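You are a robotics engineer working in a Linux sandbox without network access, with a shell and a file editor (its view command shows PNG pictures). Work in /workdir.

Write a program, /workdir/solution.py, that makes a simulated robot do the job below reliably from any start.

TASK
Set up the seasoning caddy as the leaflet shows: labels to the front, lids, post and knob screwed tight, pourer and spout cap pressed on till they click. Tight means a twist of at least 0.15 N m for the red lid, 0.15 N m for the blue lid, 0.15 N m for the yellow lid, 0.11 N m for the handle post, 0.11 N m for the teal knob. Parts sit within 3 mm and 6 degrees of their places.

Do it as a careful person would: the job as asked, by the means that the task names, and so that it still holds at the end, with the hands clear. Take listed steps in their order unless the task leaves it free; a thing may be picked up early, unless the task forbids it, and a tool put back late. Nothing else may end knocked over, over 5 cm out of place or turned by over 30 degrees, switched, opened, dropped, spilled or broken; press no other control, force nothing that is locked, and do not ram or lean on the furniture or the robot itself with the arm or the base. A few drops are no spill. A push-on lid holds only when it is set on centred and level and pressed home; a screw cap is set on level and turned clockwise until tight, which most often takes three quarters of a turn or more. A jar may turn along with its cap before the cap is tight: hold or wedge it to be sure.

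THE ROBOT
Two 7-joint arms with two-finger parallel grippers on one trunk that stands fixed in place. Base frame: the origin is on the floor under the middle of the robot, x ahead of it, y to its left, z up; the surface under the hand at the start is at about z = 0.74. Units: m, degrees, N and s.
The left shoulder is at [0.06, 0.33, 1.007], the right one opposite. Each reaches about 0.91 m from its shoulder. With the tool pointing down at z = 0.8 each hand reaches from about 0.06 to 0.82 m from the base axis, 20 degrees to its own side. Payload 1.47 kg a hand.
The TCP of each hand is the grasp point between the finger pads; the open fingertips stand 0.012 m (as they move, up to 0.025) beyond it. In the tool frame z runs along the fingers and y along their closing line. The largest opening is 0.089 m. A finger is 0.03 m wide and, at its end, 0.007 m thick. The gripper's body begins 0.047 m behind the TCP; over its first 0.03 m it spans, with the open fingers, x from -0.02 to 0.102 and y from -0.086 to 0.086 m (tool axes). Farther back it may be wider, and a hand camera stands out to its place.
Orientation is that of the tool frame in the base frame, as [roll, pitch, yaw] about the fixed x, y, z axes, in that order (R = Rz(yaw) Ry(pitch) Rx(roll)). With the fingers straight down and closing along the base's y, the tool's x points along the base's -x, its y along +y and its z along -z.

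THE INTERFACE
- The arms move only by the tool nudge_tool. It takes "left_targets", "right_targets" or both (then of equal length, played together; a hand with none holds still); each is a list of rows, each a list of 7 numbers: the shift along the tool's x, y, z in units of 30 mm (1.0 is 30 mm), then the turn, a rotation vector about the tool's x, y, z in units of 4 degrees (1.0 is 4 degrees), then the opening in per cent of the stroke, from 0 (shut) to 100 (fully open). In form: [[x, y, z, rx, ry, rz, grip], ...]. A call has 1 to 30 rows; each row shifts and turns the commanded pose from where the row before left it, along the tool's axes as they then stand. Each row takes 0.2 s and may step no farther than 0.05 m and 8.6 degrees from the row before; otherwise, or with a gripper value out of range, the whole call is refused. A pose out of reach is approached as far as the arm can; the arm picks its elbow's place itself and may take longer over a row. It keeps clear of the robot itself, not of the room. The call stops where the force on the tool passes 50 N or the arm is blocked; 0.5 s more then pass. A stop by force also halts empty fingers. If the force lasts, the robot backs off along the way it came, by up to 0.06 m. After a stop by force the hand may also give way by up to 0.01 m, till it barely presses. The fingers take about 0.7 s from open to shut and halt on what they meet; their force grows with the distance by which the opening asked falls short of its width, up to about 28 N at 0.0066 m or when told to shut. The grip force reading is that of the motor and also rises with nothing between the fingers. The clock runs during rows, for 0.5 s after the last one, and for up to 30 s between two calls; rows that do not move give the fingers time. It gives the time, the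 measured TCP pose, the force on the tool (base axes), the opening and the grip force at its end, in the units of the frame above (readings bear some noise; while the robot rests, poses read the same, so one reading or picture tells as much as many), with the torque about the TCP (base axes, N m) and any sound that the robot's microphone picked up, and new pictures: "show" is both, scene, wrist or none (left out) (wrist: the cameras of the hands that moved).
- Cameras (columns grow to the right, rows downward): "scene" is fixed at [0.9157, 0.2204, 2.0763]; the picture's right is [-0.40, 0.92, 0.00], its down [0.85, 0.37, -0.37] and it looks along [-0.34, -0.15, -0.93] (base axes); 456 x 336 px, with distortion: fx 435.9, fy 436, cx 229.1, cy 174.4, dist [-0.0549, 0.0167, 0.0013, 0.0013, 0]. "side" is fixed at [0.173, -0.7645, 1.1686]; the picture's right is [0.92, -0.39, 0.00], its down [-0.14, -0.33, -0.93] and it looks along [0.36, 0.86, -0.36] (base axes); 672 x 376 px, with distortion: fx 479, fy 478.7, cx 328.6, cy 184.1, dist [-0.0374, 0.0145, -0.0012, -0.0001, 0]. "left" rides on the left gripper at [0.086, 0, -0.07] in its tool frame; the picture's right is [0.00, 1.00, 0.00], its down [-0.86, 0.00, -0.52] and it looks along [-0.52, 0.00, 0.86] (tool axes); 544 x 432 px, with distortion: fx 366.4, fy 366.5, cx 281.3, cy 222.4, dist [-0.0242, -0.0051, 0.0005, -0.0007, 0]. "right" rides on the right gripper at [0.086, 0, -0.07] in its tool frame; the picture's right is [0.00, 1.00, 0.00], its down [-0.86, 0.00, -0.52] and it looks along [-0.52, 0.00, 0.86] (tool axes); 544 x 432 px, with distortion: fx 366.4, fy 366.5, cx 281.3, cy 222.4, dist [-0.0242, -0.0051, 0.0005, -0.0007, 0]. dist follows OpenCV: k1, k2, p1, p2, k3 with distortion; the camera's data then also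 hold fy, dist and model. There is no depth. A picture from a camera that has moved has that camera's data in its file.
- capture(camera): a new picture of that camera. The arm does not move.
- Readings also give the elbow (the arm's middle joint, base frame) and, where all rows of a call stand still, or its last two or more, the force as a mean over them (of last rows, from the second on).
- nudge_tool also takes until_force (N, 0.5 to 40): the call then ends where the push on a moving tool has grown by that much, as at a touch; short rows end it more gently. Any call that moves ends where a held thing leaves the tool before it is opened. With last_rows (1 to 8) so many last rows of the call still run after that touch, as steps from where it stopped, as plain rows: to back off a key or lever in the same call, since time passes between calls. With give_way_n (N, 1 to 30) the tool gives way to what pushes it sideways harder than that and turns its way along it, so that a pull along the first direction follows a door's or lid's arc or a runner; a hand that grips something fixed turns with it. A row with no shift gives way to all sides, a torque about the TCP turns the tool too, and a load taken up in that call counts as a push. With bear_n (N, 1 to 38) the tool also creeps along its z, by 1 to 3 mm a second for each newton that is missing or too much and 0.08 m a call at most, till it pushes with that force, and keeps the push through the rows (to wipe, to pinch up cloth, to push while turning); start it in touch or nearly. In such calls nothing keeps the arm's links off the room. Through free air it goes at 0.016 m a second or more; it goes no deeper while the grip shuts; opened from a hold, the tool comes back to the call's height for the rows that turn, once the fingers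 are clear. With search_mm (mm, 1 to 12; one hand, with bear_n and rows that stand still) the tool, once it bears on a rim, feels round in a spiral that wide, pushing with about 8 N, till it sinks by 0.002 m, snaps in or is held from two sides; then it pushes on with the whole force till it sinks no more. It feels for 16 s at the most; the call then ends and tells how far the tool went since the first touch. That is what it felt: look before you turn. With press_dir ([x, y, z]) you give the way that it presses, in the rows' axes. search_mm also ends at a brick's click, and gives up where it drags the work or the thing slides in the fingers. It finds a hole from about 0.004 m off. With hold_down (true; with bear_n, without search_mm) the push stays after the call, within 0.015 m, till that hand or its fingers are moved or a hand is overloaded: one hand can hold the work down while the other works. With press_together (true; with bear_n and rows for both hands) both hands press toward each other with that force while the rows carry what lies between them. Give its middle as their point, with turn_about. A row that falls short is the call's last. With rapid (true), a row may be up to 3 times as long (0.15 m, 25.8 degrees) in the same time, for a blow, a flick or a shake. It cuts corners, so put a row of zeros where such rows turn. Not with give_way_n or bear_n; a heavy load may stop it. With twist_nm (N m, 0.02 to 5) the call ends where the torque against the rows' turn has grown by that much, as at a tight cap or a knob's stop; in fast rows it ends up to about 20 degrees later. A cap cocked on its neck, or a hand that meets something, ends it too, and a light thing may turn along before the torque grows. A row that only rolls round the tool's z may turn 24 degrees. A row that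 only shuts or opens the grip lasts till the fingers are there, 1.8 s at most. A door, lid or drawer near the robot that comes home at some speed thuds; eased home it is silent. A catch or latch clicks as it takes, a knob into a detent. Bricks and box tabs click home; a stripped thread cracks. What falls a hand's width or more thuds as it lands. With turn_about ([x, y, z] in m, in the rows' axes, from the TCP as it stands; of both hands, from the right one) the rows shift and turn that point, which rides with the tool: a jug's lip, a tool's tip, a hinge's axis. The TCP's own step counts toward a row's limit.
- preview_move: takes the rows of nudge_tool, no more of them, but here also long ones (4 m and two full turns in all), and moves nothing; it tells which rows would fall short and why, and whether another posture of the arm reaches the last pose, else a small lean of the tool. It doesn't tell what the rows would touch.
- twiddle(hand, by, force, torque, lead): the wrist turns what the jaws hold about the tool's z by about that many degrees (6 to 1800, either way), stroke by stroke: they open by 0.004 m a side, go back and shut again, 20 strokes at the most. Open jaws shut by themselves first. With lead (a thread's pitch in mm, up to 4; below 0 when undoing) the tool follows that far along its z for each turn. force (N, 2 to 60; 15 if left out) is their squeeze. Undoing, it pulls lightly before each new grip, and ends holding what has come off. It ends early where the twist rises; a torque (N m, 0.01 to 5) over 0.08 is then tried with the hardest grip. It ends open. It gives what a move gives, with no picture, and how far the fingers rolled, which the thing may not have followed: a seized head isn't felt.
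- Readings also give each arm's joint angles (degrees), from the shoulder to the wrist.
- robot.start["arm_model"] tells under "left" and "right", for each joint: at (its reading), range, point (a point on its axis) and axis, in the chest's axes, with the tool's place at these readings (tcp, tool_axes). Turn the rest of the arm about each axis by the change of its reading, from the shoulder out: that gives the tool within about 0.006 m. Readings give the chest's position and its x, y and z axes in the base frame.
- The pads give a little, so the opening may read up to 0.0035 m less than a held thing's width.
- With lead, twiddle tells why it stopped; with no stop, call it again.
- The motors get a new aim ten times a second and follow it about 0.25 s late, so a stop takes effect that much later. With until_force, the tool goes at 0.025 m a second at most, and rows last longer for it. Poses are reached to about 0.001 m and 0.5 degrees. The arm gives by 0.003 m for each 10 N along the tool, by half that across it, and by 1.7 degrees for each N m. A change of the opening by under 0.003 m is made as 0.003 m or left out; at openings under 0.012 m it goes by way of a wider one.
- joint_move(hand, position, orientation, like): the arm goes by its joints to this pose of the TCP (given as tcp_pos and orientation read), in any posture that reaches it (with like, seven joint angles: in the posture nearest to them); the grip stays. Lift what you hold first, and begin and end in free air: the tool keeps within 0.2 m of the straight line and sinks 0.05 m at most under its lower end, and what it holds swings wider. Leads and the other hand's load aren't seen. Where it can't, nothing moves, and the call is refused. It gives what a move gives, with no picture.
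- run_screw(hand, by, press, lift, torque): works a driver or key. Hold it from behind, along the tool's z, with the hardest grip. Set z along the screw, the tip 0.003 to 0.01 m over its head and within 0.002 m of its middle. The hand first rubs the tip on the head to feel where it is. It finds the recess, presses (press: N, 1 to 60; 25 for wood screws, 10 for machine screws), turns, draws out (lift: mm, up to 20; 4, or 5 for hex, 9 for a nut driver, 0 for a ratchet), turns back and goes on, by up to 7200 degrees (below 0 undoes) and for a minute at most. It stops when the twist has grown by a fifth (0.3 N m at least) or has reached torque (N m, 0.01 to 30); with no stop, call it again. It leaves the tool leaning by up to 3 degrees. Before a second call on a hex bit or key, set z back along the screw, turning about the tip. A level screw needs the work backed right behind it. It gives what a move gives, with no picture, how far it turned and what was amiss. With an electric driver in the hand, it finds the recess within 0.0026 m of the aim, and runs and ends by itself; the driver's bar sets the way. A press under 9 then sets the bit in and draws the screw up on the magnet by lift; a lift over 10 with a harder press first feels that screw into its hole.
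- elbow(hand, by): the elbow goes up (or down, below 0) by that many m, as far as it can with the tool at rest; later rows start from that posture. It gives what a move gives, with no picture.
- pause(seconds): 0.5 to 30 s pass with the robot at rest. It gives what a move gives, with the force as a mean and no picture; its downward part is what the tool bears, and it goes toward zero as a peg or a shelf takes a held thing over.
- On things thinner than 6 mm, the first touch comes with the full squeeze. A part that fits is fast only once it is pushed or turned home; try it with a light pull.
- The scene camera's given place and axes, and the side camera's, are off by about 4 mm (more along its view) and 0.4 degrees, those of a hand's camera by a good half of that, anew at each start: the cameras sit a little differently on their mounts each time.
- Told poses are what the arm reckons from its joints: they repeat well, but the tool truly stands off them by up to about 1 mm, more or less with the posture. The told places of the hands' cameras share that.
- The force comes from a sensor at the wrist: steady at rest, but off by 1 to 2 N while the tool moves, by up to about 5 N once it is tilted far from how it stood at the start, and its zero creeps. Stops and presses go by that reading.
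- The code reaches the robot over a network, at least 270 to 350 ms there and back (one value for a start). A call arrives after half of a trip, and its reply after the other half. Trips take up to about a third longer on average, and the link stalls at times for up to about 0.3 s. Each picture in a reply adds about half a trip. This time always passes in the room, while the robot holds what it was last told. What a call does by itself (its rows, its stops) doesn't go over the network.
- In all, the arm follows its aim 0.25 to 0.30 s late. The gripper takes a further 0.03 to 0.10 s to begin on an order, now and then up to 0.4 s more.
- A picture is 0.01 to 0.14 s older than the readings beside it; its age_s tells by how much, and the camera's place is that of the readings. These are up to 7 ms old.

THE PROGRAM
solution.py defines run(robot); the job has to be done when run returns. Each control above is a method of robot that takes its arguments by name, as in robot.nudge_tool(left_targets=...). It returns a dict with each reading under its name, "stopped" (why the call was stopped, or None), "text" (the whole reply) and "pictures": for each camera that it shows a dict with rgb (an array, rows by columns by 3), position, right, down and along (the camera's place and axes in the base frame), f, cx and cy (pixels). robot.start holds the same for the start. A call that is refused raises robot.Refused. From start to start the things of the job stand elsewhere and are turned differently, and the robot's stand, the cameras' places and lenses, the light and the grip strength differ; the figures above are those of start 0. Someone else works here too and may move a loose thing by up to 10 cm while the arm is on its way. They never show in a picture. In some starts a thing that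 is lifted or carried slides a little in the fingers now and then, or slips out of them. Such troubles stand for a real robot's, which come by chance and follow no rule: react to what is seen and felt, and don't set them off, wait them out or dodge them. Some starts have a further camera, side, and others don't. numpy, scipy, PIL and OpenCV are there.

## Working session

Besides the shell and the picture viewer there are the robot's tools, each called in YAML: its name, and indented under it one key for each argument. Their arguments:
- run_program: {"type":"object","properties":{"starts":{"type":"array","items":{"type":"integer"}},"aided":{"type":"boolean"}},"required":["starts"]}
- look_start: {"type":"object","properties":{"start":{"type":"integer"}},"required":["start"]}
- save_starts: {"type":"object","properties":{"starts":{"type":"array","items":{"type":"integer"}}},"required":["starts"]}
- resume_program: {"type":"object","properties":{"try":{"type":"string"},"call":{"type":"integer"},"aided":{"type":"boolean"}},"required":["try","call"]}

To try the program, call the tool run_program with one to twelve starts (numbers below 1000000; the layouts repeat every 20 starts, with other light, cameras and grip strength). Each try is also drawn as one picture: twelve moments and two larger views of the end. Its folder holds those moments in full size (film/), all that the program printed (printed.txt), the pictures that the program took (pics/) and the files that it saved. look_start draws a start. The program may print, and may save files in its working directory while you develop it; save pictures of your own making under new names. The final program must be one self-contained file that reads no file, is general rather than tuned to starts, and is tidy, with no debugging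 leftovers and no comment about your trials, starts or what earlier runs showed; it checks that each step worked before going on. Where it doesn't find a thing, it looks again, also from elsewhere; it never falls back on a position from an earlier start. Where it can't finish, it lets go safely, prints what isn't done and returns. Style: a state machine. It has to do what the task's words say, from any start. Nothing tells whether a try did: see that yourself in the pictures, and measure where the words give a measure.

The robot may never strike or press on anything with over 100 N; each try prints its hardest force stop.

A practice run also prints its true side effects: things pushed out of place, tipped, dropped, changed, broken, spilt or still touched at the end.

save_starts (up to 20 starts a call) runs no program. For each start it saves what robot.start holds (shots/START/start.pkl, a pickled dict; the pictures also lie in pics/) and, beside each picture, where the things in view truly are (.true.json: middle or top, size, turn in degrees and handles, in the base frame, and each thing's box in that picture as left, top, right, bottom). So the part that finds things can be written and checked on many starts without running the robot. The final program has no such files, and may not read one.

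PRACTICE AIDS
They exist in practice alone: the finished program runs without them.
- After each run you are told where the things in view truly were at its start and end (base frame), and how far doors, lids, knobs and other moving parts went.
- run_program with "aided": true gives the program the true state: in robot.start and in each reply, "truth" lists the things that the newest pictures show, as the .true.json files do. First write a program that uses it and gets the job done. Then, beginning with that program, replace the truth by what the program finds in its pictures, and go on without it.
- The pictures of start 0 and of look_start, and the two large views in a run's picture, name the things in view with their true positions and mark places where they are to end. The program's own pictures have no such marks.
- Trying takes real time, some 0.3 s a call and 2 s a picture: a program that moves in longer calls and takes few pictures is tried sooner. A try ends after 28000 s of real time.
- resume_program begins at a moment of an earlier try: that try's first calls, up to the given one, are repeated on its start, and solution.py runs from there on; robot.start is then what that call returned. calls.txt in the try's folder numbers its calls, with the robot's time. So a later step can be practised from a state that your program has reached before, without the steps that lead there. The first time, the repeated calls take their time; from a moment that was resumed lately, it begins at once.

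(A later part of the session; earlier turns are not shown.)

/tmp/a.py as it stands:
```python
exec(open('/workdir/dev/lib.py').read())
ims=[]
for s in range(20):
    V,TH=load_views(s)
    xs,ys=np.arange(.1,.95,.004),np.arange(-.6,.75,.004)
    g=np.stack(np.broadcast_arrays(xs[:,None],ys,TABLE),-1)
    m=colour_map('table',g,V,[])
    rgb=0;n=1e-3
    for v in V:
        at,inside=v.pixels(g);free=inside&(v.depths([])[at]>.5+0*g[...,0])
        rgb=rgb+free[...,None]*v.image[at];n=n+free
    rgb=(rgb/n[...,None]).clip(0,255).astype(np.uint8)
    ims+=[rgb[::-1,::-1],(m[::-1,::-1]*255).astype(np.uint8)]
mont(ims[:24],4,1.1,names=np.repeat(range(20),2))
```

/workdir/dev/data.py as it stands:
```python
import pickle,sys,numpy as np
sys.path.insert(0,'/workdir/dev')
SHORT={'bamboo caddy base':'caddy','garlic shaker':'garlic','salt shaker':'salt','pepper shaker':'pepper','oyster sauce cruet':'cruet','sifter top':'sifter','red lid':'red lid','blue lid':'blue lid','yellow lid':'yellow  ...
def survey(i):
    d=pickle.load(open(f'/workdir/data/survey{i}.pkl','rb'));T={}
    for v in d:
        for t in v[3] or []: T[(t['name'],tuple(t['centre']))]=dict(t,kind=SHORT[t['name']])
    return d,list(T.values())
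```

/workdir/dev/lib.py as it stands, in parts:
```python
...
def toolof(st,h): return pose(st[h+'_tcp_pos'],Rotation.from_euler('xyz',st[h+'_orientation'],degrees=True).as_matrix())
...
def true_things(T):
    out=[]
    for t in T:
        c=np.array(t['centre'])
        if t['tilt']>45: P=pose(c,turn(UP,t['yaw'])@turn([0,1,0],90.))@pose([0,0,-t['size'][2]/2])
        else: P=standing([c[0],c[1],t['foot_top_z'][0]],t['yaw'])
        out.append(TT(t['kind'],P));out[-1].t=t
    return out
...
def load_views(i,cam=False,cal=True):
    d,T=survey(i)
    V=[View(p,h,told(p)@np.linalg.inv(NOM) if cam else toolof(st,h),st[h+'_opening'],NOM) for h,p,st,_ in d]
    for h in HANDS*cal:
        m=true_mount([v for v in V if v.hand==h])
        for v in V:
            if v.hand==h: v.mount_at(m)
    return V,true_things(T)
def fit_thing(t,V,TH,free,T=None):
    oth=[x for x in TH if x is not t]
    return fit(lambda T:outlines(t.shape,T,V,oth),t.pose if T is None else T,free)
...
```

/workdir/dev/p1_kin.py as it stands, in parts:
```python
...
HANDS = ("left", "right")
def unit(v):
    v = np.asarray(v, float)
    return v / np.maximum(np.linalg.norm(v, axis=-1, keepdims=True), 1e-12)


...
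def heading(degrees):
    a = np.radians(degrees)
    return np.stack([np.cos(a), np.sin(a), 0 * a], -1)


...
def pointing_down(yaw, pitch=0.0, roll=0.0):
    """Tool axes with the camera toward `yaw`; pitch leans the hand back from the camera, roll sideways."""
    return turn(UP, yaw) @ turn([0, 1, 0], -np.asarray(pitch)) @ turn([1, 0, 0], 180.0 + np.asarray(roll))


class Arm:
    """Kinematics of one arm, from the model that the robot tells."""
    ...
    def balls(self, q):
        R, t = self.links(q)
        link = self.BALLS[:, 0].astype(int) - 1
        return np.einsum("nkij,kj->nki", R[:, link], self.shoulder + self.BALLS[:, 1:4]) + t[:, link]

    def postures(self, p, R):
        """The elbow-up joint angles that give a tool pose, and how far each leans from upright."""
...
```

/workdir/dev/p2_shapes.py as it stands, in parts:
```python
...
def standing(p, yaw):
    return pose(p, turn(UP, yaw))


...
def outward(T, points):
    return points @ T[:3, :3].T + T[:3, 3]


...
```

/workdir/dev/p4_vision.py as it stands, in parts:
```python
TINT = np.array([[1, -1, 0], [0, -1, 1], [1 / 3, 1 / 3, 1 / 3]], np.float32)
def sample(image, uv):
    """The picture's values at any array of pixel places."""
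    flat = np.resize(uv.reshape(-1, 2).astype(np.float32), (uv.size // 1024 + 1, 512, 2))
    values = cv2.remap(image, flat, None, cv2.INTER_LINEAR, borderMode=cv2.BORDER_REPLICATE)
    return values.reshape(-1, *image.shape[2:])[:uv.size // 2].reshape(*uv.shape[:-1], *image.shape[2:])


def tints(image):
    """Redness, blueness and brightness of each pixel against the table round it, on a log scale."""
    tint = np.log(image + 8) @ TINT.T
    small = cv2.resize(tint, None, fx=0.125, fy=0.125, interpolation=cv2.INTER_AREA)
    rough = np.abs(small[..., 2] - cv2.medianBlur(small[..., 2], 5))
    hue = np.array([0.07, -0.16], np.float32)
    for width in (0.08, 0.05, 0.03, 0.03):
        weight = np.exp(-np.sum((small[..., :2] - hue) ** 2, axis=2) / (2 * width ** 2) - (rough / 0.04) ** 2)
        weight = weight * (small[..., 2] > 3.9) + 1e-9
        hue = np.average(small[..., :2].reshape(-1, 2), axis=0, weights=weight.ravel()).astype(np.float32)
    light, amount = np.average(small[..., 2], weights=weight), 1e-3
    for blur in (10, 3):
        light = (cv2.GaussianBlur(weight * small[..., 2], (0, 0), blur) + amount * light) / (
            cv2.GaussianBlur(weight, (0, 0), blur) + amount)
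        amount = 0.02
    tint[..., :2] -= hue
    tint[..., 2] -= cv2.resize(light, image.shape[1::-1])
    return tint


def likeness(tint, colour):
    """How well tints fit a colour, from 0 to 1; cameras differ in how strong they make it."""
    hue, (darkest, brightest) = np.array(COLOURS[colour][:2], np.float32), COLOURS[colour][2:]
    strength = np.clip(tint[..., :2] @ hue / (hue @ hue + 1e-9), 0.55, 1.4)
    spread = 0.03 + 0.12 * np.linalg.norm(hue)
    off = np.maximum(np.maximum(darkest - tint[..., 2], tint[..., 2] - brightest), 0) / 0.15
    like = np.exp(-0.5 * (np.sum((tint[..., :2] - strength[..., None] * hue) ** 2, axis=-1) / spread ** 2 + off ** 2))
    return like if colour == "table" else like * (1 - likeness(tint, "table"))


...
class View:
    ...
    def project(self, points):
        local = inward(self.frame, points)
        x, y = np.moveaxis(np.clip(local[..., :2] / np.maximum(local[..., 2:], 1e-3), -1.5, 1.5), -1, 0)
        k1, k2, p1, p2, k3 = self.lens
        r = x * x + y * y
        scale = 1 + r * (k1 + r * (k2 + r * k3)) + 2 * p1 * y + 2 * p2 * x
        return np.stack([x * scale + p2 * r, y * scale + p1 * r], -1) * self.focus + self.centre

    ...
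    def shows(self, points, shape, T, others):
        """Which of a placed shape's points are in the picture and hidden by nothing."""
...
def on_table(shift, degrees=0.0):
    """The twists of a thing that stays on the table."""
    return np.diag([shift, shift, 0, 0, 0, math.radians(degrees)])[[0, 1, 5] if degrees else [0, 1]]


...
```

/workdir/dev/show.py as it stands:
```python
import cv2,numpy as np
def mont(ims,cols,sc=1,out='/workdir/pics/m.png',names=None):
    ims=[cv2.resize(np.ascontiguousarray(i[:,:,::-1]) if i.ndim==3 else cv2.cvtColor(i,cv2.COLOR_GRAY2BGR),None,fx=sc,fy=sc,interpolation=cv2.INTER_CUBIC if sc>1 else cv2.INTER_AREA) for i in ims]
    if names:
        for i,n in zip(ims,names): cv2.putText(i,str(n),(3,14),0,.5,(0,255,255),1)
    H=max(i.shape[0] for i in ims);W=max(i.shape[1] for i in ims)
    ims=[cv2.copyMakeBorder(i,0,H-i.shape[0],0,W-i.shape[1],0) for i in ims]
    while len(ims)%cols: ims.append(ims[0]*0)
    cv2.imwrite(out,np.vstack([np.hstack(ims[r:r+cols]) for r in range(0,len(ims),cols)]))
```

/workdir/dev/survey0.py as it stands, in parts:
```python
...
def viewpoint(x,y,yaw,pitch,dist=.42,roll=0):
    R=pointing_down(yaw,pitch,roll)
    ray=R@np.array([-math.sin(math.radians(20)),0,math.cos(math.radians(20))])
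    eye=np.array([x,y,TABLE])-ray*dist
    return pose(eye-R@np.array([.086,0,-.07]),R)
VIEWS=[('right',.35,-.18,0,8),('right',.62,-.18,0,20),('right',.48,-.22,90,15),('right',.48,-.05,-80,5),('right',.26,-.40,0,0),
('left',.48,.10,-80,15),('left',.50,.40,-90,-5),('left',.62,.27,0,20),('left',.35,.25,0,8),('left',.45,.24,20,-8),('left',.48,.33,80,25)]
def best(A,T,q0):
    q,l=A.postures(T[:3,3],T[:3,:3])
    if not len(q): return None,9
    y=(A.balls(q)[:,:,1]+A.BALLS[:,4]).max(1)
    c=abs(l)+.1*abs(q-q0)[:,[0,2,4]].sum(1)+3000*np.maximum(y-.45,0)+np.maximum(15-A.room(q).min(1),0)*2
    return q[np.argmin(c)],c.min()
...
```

View /workdir/pics/m.png

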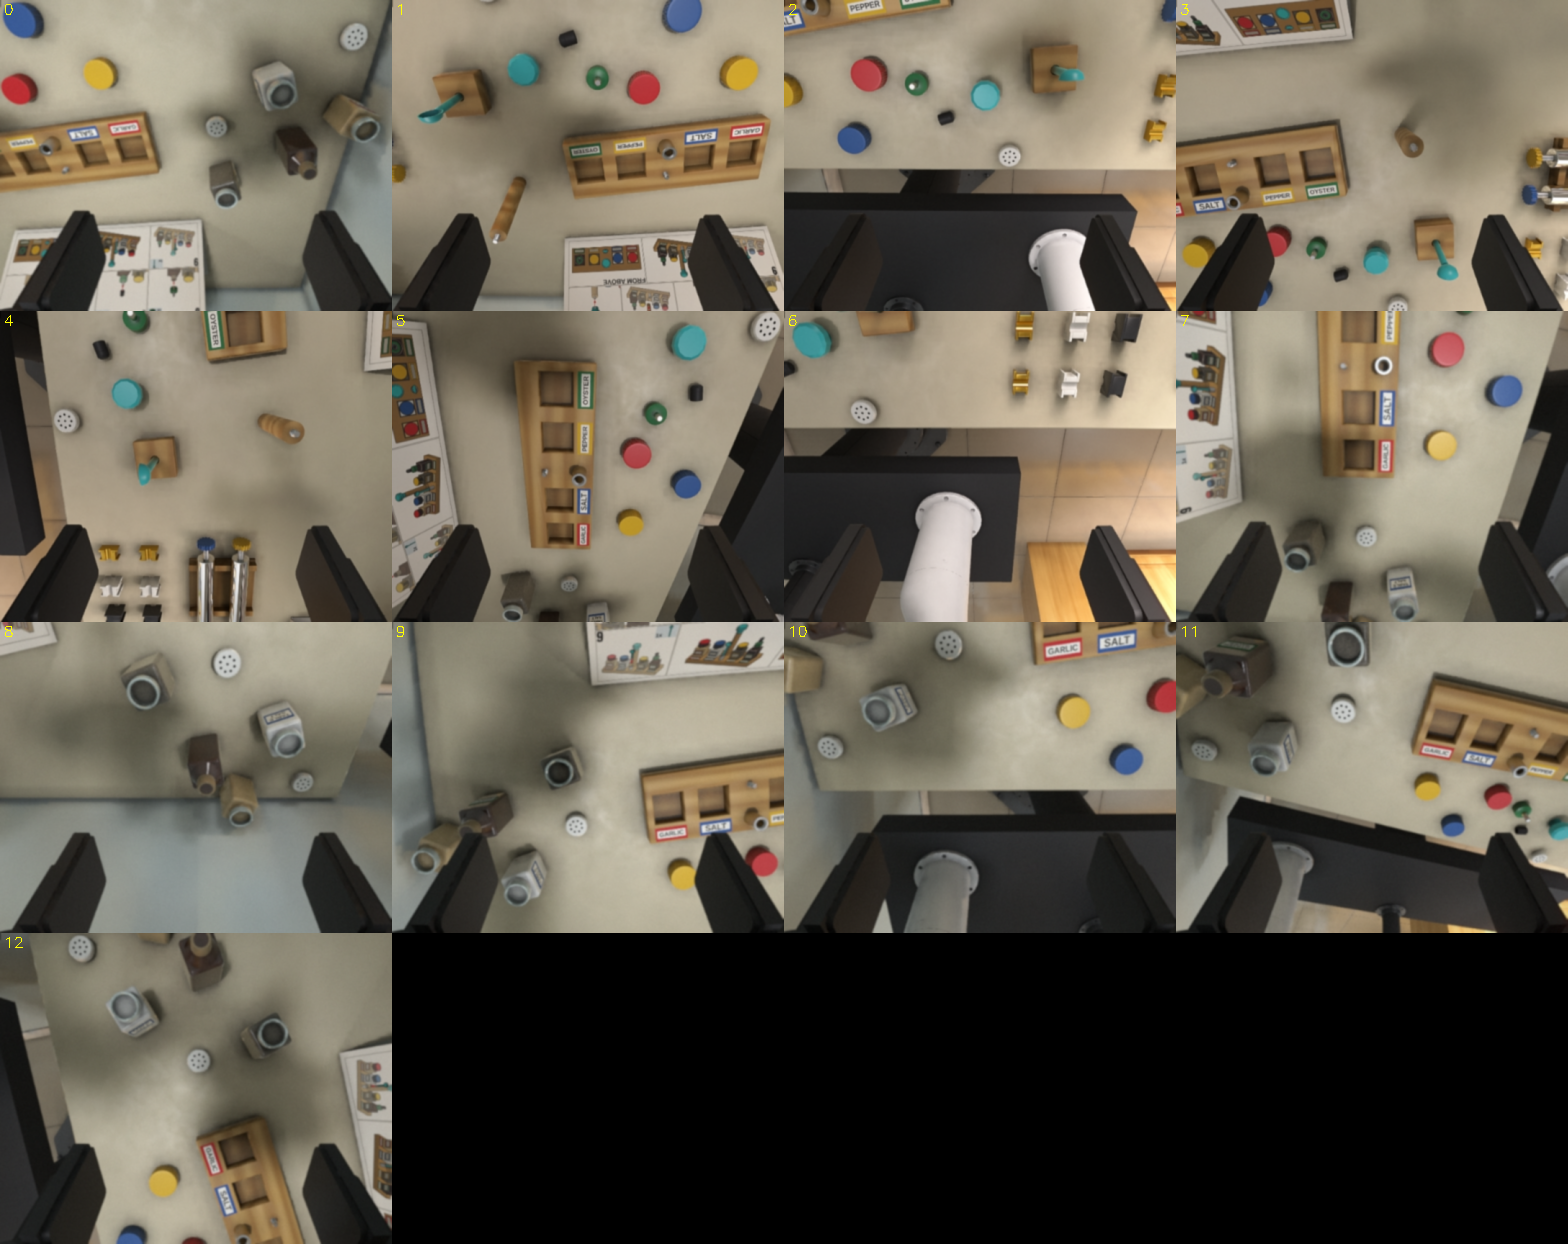

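```bash
cd /workdir && export OMP_NUM_THREADS=1 OPENBLAS_NUM_THREADS=1 && sed -i 's/if names:/if names is not None:/' dev/show.py && python3 /tmp/a.py && echo ok
```

```text
ok
```

View /workdir/pics/m.png

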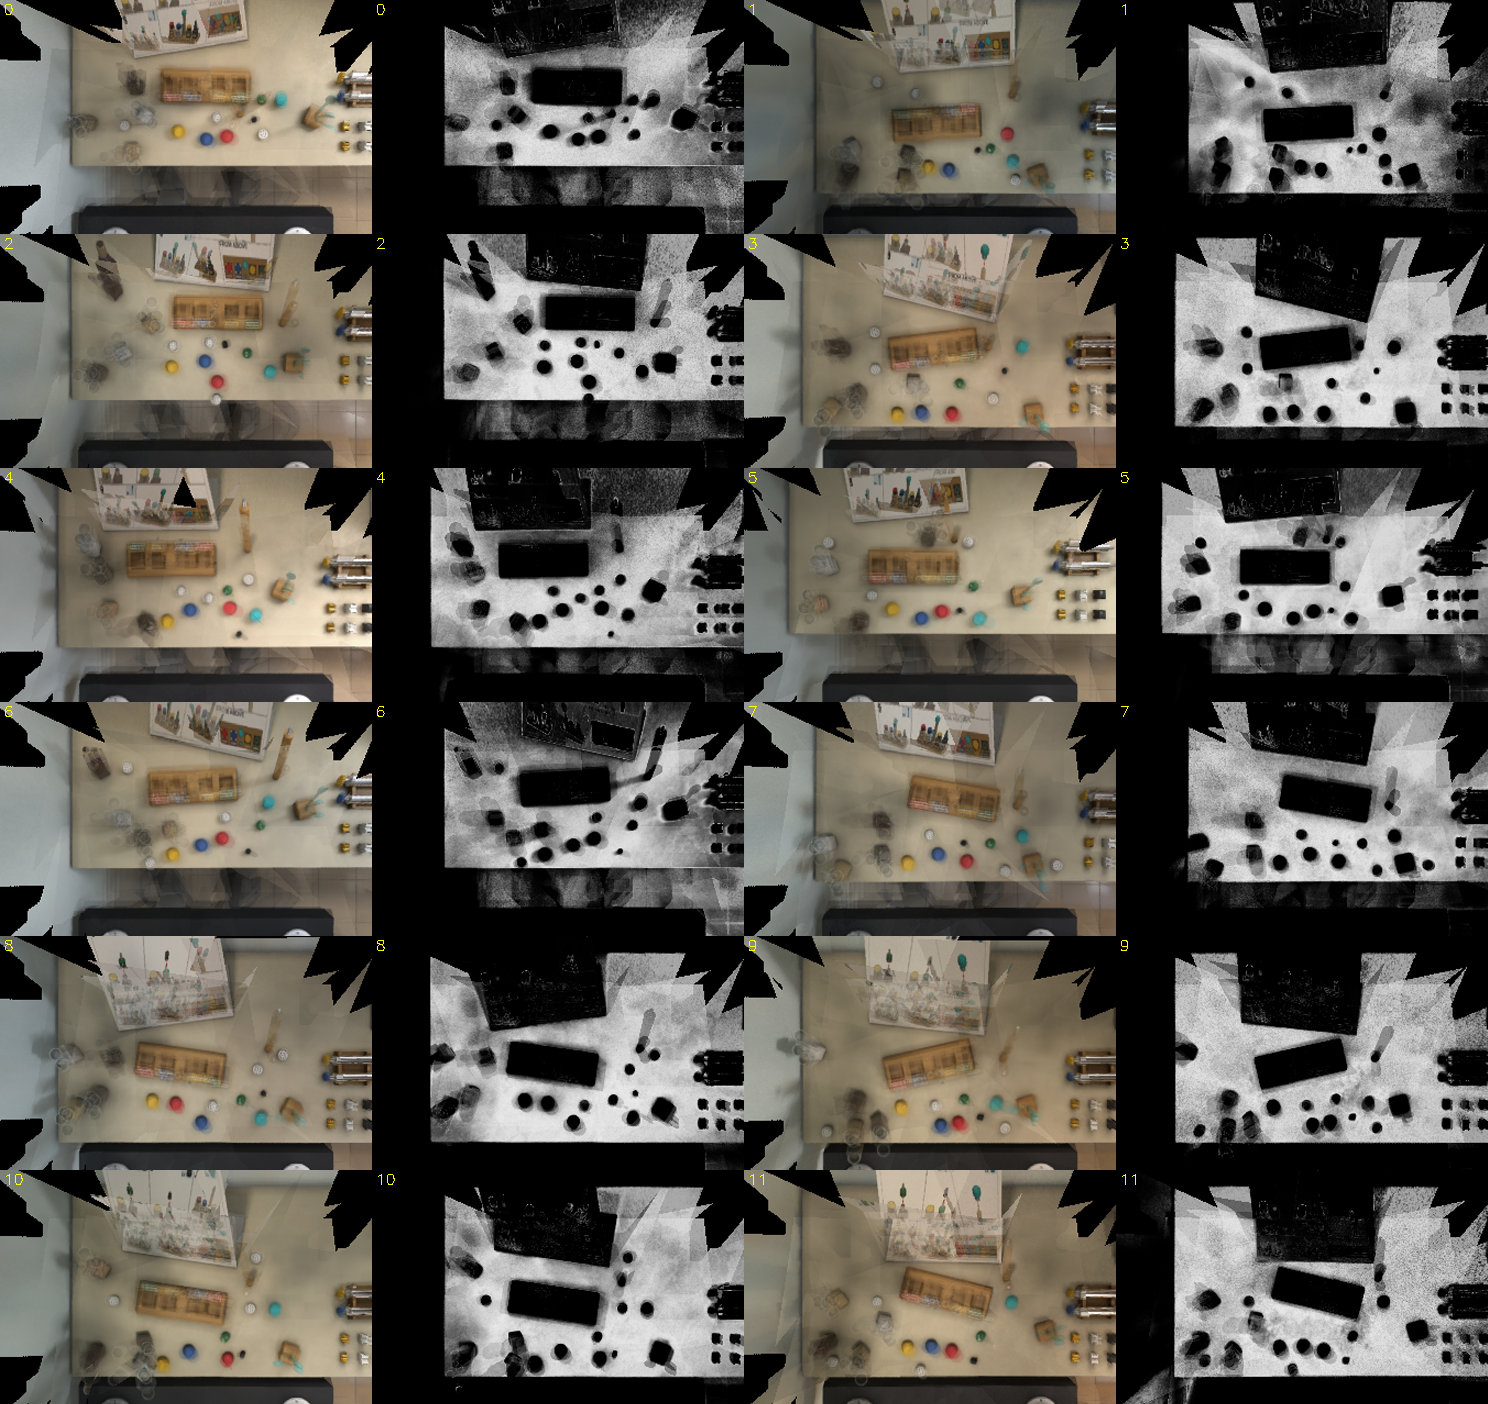

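```bash
cd /workdir && export OMP_NUM_THREADS=1 OPENBLAS_NUM_THREADS=1 && python3 - <<'E'
import re
s=open('dev/p4_vision.py').read()
old=s[s.index("    light, amount = np.average"):s.index("def likeness")]
new='''    table = np.average(small.reshape(-1, 3), axis=0, weights=weight.ravel()).astype(np.float32)
    for blur, amount in ((10, 1e-3), (3, np.array([0.3, 0.3, 0.02], np.float32))):
        table = (cv2.GaussianBlur(weight[..., None] * small, (0, 0), blur) + amount * table) / (
            cv2.GaussianBlur(weight, (0, 0), blur)[..., None] + amount)
    return tint - cv2.resize(table, image.shape[1::-1])


'''
open('dev/p4_vision.py','w').write(s.replace(old,new))
E
cat > /tmp/a.py <<'E'
exec(open('/workdir/dev/lib.py').read())
ims=[]
for s in (0,1,6,11,15,18):
    V,TH=load_views(s)
    for kind in POCKETS:
        t=[t for t in TH if t.kind==kind][0];oth=[x for x in TH if x is not t]
        T,_=fit_thing(t,V,TH,on_table(.004,5))
        row=[]
        for k in range(4):
            F=T@standing([0,0,0],90*k)
            u,z=np.meshgrid(np.linspace(-.023,.023,46),np.linspace(.07,0,70))
            P=outward(F,np.stack([u,0*u-.0228,z],-1));n=-F[:3,1]
            acc=0;w=1e-6+0*u
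            for v in V:
                f=n@unit(v.eye-P[35,23])
                if f<.15: continue
                ww=f**2*v.shows(P.reshape(-1,3),t.shape,T,oth).reshape(u.shape)
                acc=acc+ww[...,None]*sample(v.tint,v.project(P));w=w+ww
            a=acc/w[...,None] if np.ndim(acc) else np.zeros(u.shape+(3,))-[0,0,9]
            rgb=np.exp(a@np.linalg.inv(TINT).T)*[200,190,160]
            row.append(np.where(w[...,None]>1e-5,rgb,0))
        ims.append(np.hstack(row).clip(0,255).astype(np.uint8))
mont(ims,4,1.8)
E
python3 /tmp/a.py && echo ok
```

```text
ok
```

View /workdir/pics/m.png

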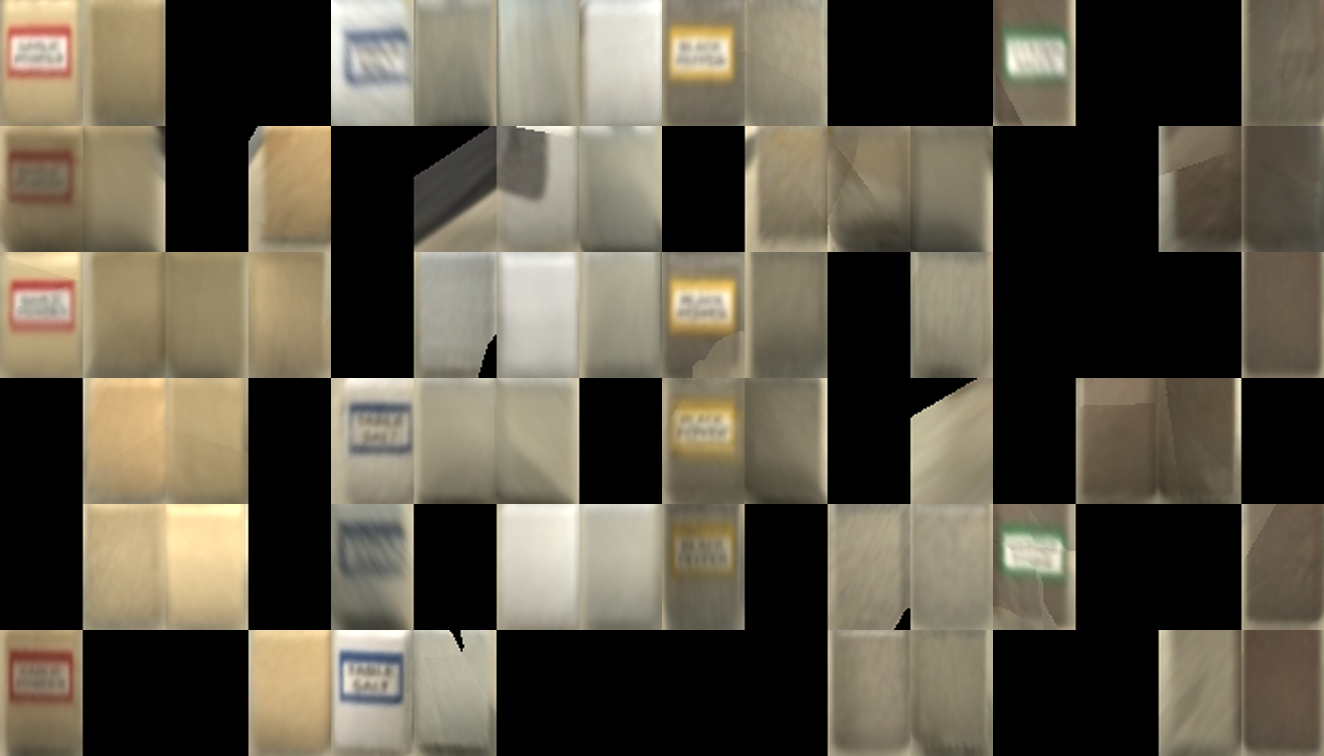

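```bash
cd /workdir && export OMP_NUM_THREADS=1 OPENBLAS_NUM_THREADS=1 && cat > /tmp/a.py <<'E'
exec(open('/workdir/dev/lib.py').read())
E=[];M={k:[] for k in POCKETS}
for s in range(20):
    V,TH=load_views(s)
    for kind in POCKETS:
        t=[t for t in TH if t.kind==kind][0];oth=[x for x in TH if x is not t]
        T,_=fit_thing(t,V,TH,on_table(.004,8))
        P=outward(T,np.c_[.008*heading(np.arange(0,360,30))[:,:2],np.full(12,.0856)]);acc=[]
        for v in V:
            ok=v.shows(P,t.shape,T,oth)
            if ok.all(): acc.append(np.r_[sample(v.tint,v.project(P)).mean(0),unit(v.eye-P[0])[2]])
        acc=np.array(acc);M[kind].append(np.average(acc[:,:3],0,acc[:,3]**4))
        for k in range(4):
            F=T@standing([0,0,0],90*k)
            u,z=np.meshgrid(np.linspace(-.011,.011,6),np.arange(.011,.062,.002))
            P=outward(F,np.stack([u,0*u-.0228,z],-1));n=-F[:3,1]
            for v in V:
                f=n@unit(v.eye-P[16,3])
                if f<.1: continue
                if v.shows(P[7:].reshape(-1,3),t.shape,T,oth).mean()<.95: continue
                e=[]
                for c in ('red','blue','yellow','green'):
                    r=(sample(v.tint,v.project(P))[...,:2]@unit(COLOURS[c][:2])).mean(1)
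                    e.append(min(r[8:13].max(),r[20:25].max())-max(r[14:19].min(),np.median(r[3:8])))
                E.append((s,list(POCKETS).index(kind),k,f,*e))
E=np.array(E)
for k in M: print(k,np.percentile(M[k],[0,50,100],axis=0).T.round(2).tolist())
print('salt-pepper',(np.array(M['salt'])-M['pepper']).min(0),'garlic-pepper',(np.array(M['garlic'])-M['pepper']).min(0),'salt-garlic',(np.array(M['salt'])-M['garlic']).min(0))
for i,k in enumerate(POCKETS):
  for lo,hi in((.1,.2),(.2,.3),(.3,1)):
    m=(E[:,1]==i)&(E[:,3]>lo)&(E[:,3]<=hi)
    a,b=E[m&(E[:,2]==0)],E[m&(E[:,2]!=0)]
    print(k,lo,len(a),len(b),'label',np.percentile(a[:,4+i],[0,20,50]) if len(a) else '','others max',a[:,4:].max(0) if len(a) else '','bare',np.percentile(b[:,4+i],[90,100]))
E
python3 /tmp/a.py
```

```text
Traceback (most recent call last):
  File "/tmp/a.py", line 12, in <module>
    acc=np.array(acc);M[kind].append(np.average(acc[:,:3],0,acc[:,3]**4))
                                                ~~~^^^^^^
IndexError: too many indices for array: array is 1-dimensional, but 2 were indexed
```

```bash
cd /workdir && export OMP_NUM_THREADS=1 OPENBLAS_NUM_THREADS=1 && sed -i 's/np.full(12,.0856)/np.full(12,t.shape.high[2]+.0003)/; s/acc=np.array(acc);M/acc=np.array(acc or [[0,0,0,1]]);M/' /tmp/a.py && python3 /tmp/a.py
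```

```text
garlic [[-0.02, 0.04, 0.06], [-0.12, -0.06, 0.0], [-0.59, -0.39, -0.24]]
salt [[-0.08, -0.06, -0.04], [0.1, 0.13, 0.14], [-0.38, -0.18, -0.02]]
pepper [[-0.07, -0.04, -0.01], [0.03, 0.08, 0.11], [-0.89, -0.65, -0.49]]
cruet [[0.01, 0.06, 0.09], [-0.02, 0.01, 0.06], [-0.8, -0.49, -0.32]]
salt-pepper [-0.05  0.02  0.13] garlic-pepper [ 0.01 -0.19  0.03] salt-garlic [-0.13  0.12 -0.03]
garlic 0.1 7 31 label [-0.04 -0.03 -0.02] others max [ 0.04 -0.01 -0.   -0.01] bare [0. 0.]
garlic 0.2 10 14 label [-0.03  0.03  0.04] others max [ 0.14 -0.    0.03  0.05] bare [0. 0.]
garlic 0.3 38 56 label [0.06 0.18 0.26] others max [ 0.57 -0.03  0.07  0.08] bare [0.01 0.01]
salt 0.1 9 17 label [-0.02 -0.01 -0.01] others max [-0.    0.   -0.02 -0.  ] bare [-0.  0.]
salt 0.2 7 26 label [-0.01  0.01  0.03] others max [-0.01  0.04 -0.05 -0.  ] bare [0. 0.]
salt 0.3 28 59 label [-0.01  0.04  0.08] others max [0.01 0.27 0.05 0.01] bare [0.   0.01]
pepper 0.1 4 39 label [-0.01 -0.01 -0.  ] others max [ 0.01 -0.06 -0.   -0.  ] bare [0. 0.]
pepper 0.2 5 35 label [-0.    0.03  0.08] others max [ 0.04 -0.08  0.14  0.02] bare [0.   0.01]
pepper 0.3 21 78 label [0.05 0.14 0.27] others max [0.08 0.18 0.5  0.14] bare [0.01 0.01]
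cruet 0.1 10 25 label [-0.02 -0.02 -0.01] others max [-0.   -0.01  0.01  0.03] bare [0. 0.]
cruet 0.2 10 28 label [-0.02  0.01  0.03] others max [ 0.05 -0.01  0.05  0.1 ] bare [0. 0.]
cruet 0.3 11 82 label [0.04 0.06 0.15] others max [0.08 0.01 0.13 0.51] bare [0.   0.01]
```

```bash
cd /workdir && export OMP_NUM_THREADS=1 OPENBLAS_NUM_THREADS=1 && cat > /tmp/a.py <<'E'
exec(open('/workdir/dev/lib.py').read())
exec(open('/workdir/dev/survey0.py').read())
from collections import defaultdict
D=defaultdict(list)
for s in range(20):
    d,_=survey(s);st=d[0][2];A={h:Arm(st,h) for h in HANDS};last={h:np.array(st[h+'_joint angles']) for h in HANDS};t=0
    for h,p,st,_ in d[2:]:
        T=toolof(st,h);k=min(range(len(VIEWS)),key=lambda i:np.linalg.norm(viewpoint(*VIEWS[i][1:])-T)+(VIEWS[i][0]!=h))
        q,c=best(A[h],viewpoint(*VIEWS[k][1:]),last[h]);qa=np.array(st[h+'_joint angles'])
        db=(A[h].balls(q[None])-A[h].balls(qa[None]))[0]
        D[k].append((*(qa-q),np.abs(db[:,1]).max()*1e3,abs(qa-last[h]).max(),st['time']-t));last[h]=qa;t=st['time']
for k in sorted(D):
    a=np.array(D[k]);print(k,len(a),'mean',a.mean(0).round(1),'maxabs',np.abs(a).max(0)[[0,2,4,7]].round(1))
E
python3 /tmp/a.py; cat runs/0*/printed.txt | grep -i -E "refus|skip|^no " | cut -c1-250 | sort | uniq -c | sort -rn | head; grep -h "commanded pose now" -r runs/012_start5/printed.txt | head -1 | cut -c150-600
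```

```text
0 18 mean [  1.6   0.1  -1.2  -0.1  -0.7   0.1   0.8   4.  172.8   4.3] maxabs [2.5 1.8 1.1 6.6]
1 20 mean [-2.4  0.2  2.3 -0.1  0.3  0.1 -0.2  3.3 42.9  2.7] maxabs [ 8.2  7.5  2.1 11.7]
2 20 mean [  2.7   0.1  -2.4   0.1  -0.6  -0.1   0.5   3.2 113.    4. ] maxabs [ 9.1  7.6  2.8 14. ]
3 20 mean [ -6.6   0.2   7.   -0.1  -0.5   0.1   0.4   4.3 203.    5.6] maxabs [8.7 9.1 1.  5. ]
4 20 mean [  0.7   0.   -0.5  -0.   -0.3  -0.    0.4   2.4 130.1   4.1] maxabs [0.9 0.7 0.4 3.1]
5 20 mean [-1.   0.   0.9  0.   0.2  0.  -0.1  1.6 91.5  3.4] maxabs [5.2 4.6 1.  4.4]
6 20 mean [ 0.7 -0.1 -0.6  0.1 -0.  -0.1  0.1  1.1 21.1  2.5] maxabs [1.3 1.2 0.3 3.3]
7 20 mean [-2.1 -0.   1.9 -0.   0.5  0.  -0.4  1.7 92.5  3.8] maxabs [3.  2.7 0.8 2.4]
8 20 mean [ 0.2 -0.2 -0.1  0.2 -0.1 -0.2  0.1  1.1 30.6  2.3] maxabs [0.5 0.4 0.3 2.7]
9 20 mean [-4.  -0.   4.3  0.  -0.6 -0.   0.4  2.8 48.7  2.7] maxabs [4.8 5.2 0.8 3.4]
10 20 mean [ 2.3  0.1 -2.1  0.  -0.3  0.2  0.3  2.1 83.8  3.3] maxabs [4.1 3.8 0.7 3.3]
      1 skip right 0.35 -0.18 -0.065161332697567 0.9186892226126006
      1 skip right 0.35 -0.18 -0.0519521263057076 0.9028619235471376
      1 Refused: it found no way there; nothing moved
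tool changed by as much as was asked; the commanded pose now lies on the row's line, as far along as the tool got"]
```

```bash
cd /workdir && export OMP_NUM_THREADS=1 OPENBLAS_NUM_THREADS=1 && cat > /tmp/a.py <<'E'
exec(open('/workdir/dev/lib.py').read())
for s in range(20):
    d,T=survey(s);TH=true_things(T);st=d[0][2];A={h:Arm(st,h) for h in HANDS}
    c=[t for t in TH if t.kind=='caddy'][0].pose
    o=[]
    for p in ([0,.02,0],[0,-.034,0],[-.125,0,0],[-.055,0,0],[.055,0,0],[.125,0,0]):
        P=outward(c,np.array(p));h=min(HANDS,key=lambda h:np.linalg.norm((P-A[h].shoulder)[:2]))
        z=max([z for z in np.arange(.8,1.2,.005) if len(A[h].postures(np.r_[P[:2],z],pointing_down(0))[0])] or [0])
        o.append('%s %.3f z%.3f'%(h[0],np.linalg.norm((P-A[h].shoulder)[:2]),z))
    print(s,' | '.join(o))
a=A['left'];print(a.limits.T,np.linalg.norm(a.points[3]-a.shoulder),np.linalg.norm(a.points[4]-a.points[3]),a.tcp-a.points[4],a.shoulder)
E
python3 /tmp/a.py
```

```text
0 l 0.676 z0.995 | l 0.629 z1.090 | l 0.608 z1.120 | l 0.634 z1.080 | r 0.634 z1.080 | r 0.606 z1.125
1 l 0.505 z1.195 | l 0.549 z1.195 | r 0.512 z1.195 | r 0.547 z1.195 | l 0.491 z1.195 | l 0.459 z1.195
2 r 0.679 z0.985 | r 0.631 z1.085 | l 0.648 z1.055 | l 0.677 z0.990 | r 0.638 z1.075 | r 0.615 z1.110
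3 l 0.557 z1.185 | l 0.514 z1.195 | l 0.476 z1.195 | l 0.510 z1.195 | l 0.575 z1.165 | r 0.553 z1.190
4 l 0.568 z1.175 | l 0.619 z1.105 | l 0.643 z1.065 | l 0.609 z1.120 | l 0.569 z1.175 | l 0.554 z1.190
5 l 0.580 z1.160 | l 0.530 z1.195 | l 0.531 z1.195 | l 0.545 z1.195 | l 0.583 z1.155 | l 0.616 z1.110
6 l 0.660 z1.030 | l 0.613 z1.115 | l 0.592 z1.145 | l 0.618 z1.105 | r 0.663 z1.025 | r 0.636 z1.080
7 r 0.637 z1.075 | r 0.596 z1.140 | l 0.599 z1.135 | l 0.617 z1.110 | r 0.587 z1.150 | r 0.549 z1.195
8 l 0.503 z1.195 | l 0.453 z1.195 | l 0.454 z1.195 | l 0.467 z1.195 | l 0.507 z1.195 | r 0.503 z1.195
9 l 0.507 z1.195 | l 0.468 z1.195 | l 0.417 z1.195 | l 0.456 z1.195 | l 0.531 z1.195 | r 0.533 z1.195
10 l 0.453 z1.195 | l 0.504 z1.195 | r 0.485 z1.195 | l 0.495 z1.195 | l 0.454 z1.195 | l 0.441 z1.195
11 l 0.558 z1.185 | l 0.508 z1.195 | l 0.507 z1.195 | l 0.522 z1.195 | r 0.516 z1.195 | r 0.466 z1.195
12 l 0.564 z1.180 | l 0.523 z1.195 | l 0.476 z1.195 | l 0.514 z1.195 | r 0.560 z1.185 | r 0.533 z1.195
13 l 0.489 z1.195 | l 0.446 z1.195 | l 0.411 z1.195 | l 0.443 z1.195 | l 0.508 z1.195 | r 0.515 z1.195
14 l 0.549 z1.195 | l 0.499 z1.195 | l 0.496 z1.195 | l 0.512 z1.195 | r 0.513 z1.195 | r 0.463 z1.195
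15 l 0.569 z1.175 | l 0.521 z1.195 | l 0.508 z1.195 | l 0.529 z1.195 | r 0.573 z1.170 | r 0.532 z1.195
16 r 0.511 z1.195 | r 0.550 z1.195 | r 0.446 z1.195 | r 0.488 z1.195 | l 0.540 z1.195 | l 0.514 z1.195
17 l 0.685 z0.970 | l 0.643 z1.065 | l 0.599 z1.135 | l 0.637 z1.075 | r 0.661 z1.030 | r 0.645 z1.060
18 l 0.565 z1.175 | l 0.522 z1.195 | l 0.487 z1.195 | l 0.519 z1.195 | l 0.583 z1.155 | l 0.630 z1.085
19 l 0.482 z1.195 | l 0.530 z1.195 | r 0.521 z1.195 | l 0.528 z1.195 | l 0.476 z1.195 | l 0.454 z1.195
[[-175. -116. -175.   -3. -175.  -95. -175.]
 [ 175.  118.  175.  181.  175.  178.  175.]] 0.2976594749306457 0.3512268636292275 [ 0.08  0.   -0.25] [0.06 0.33 1.01]
```

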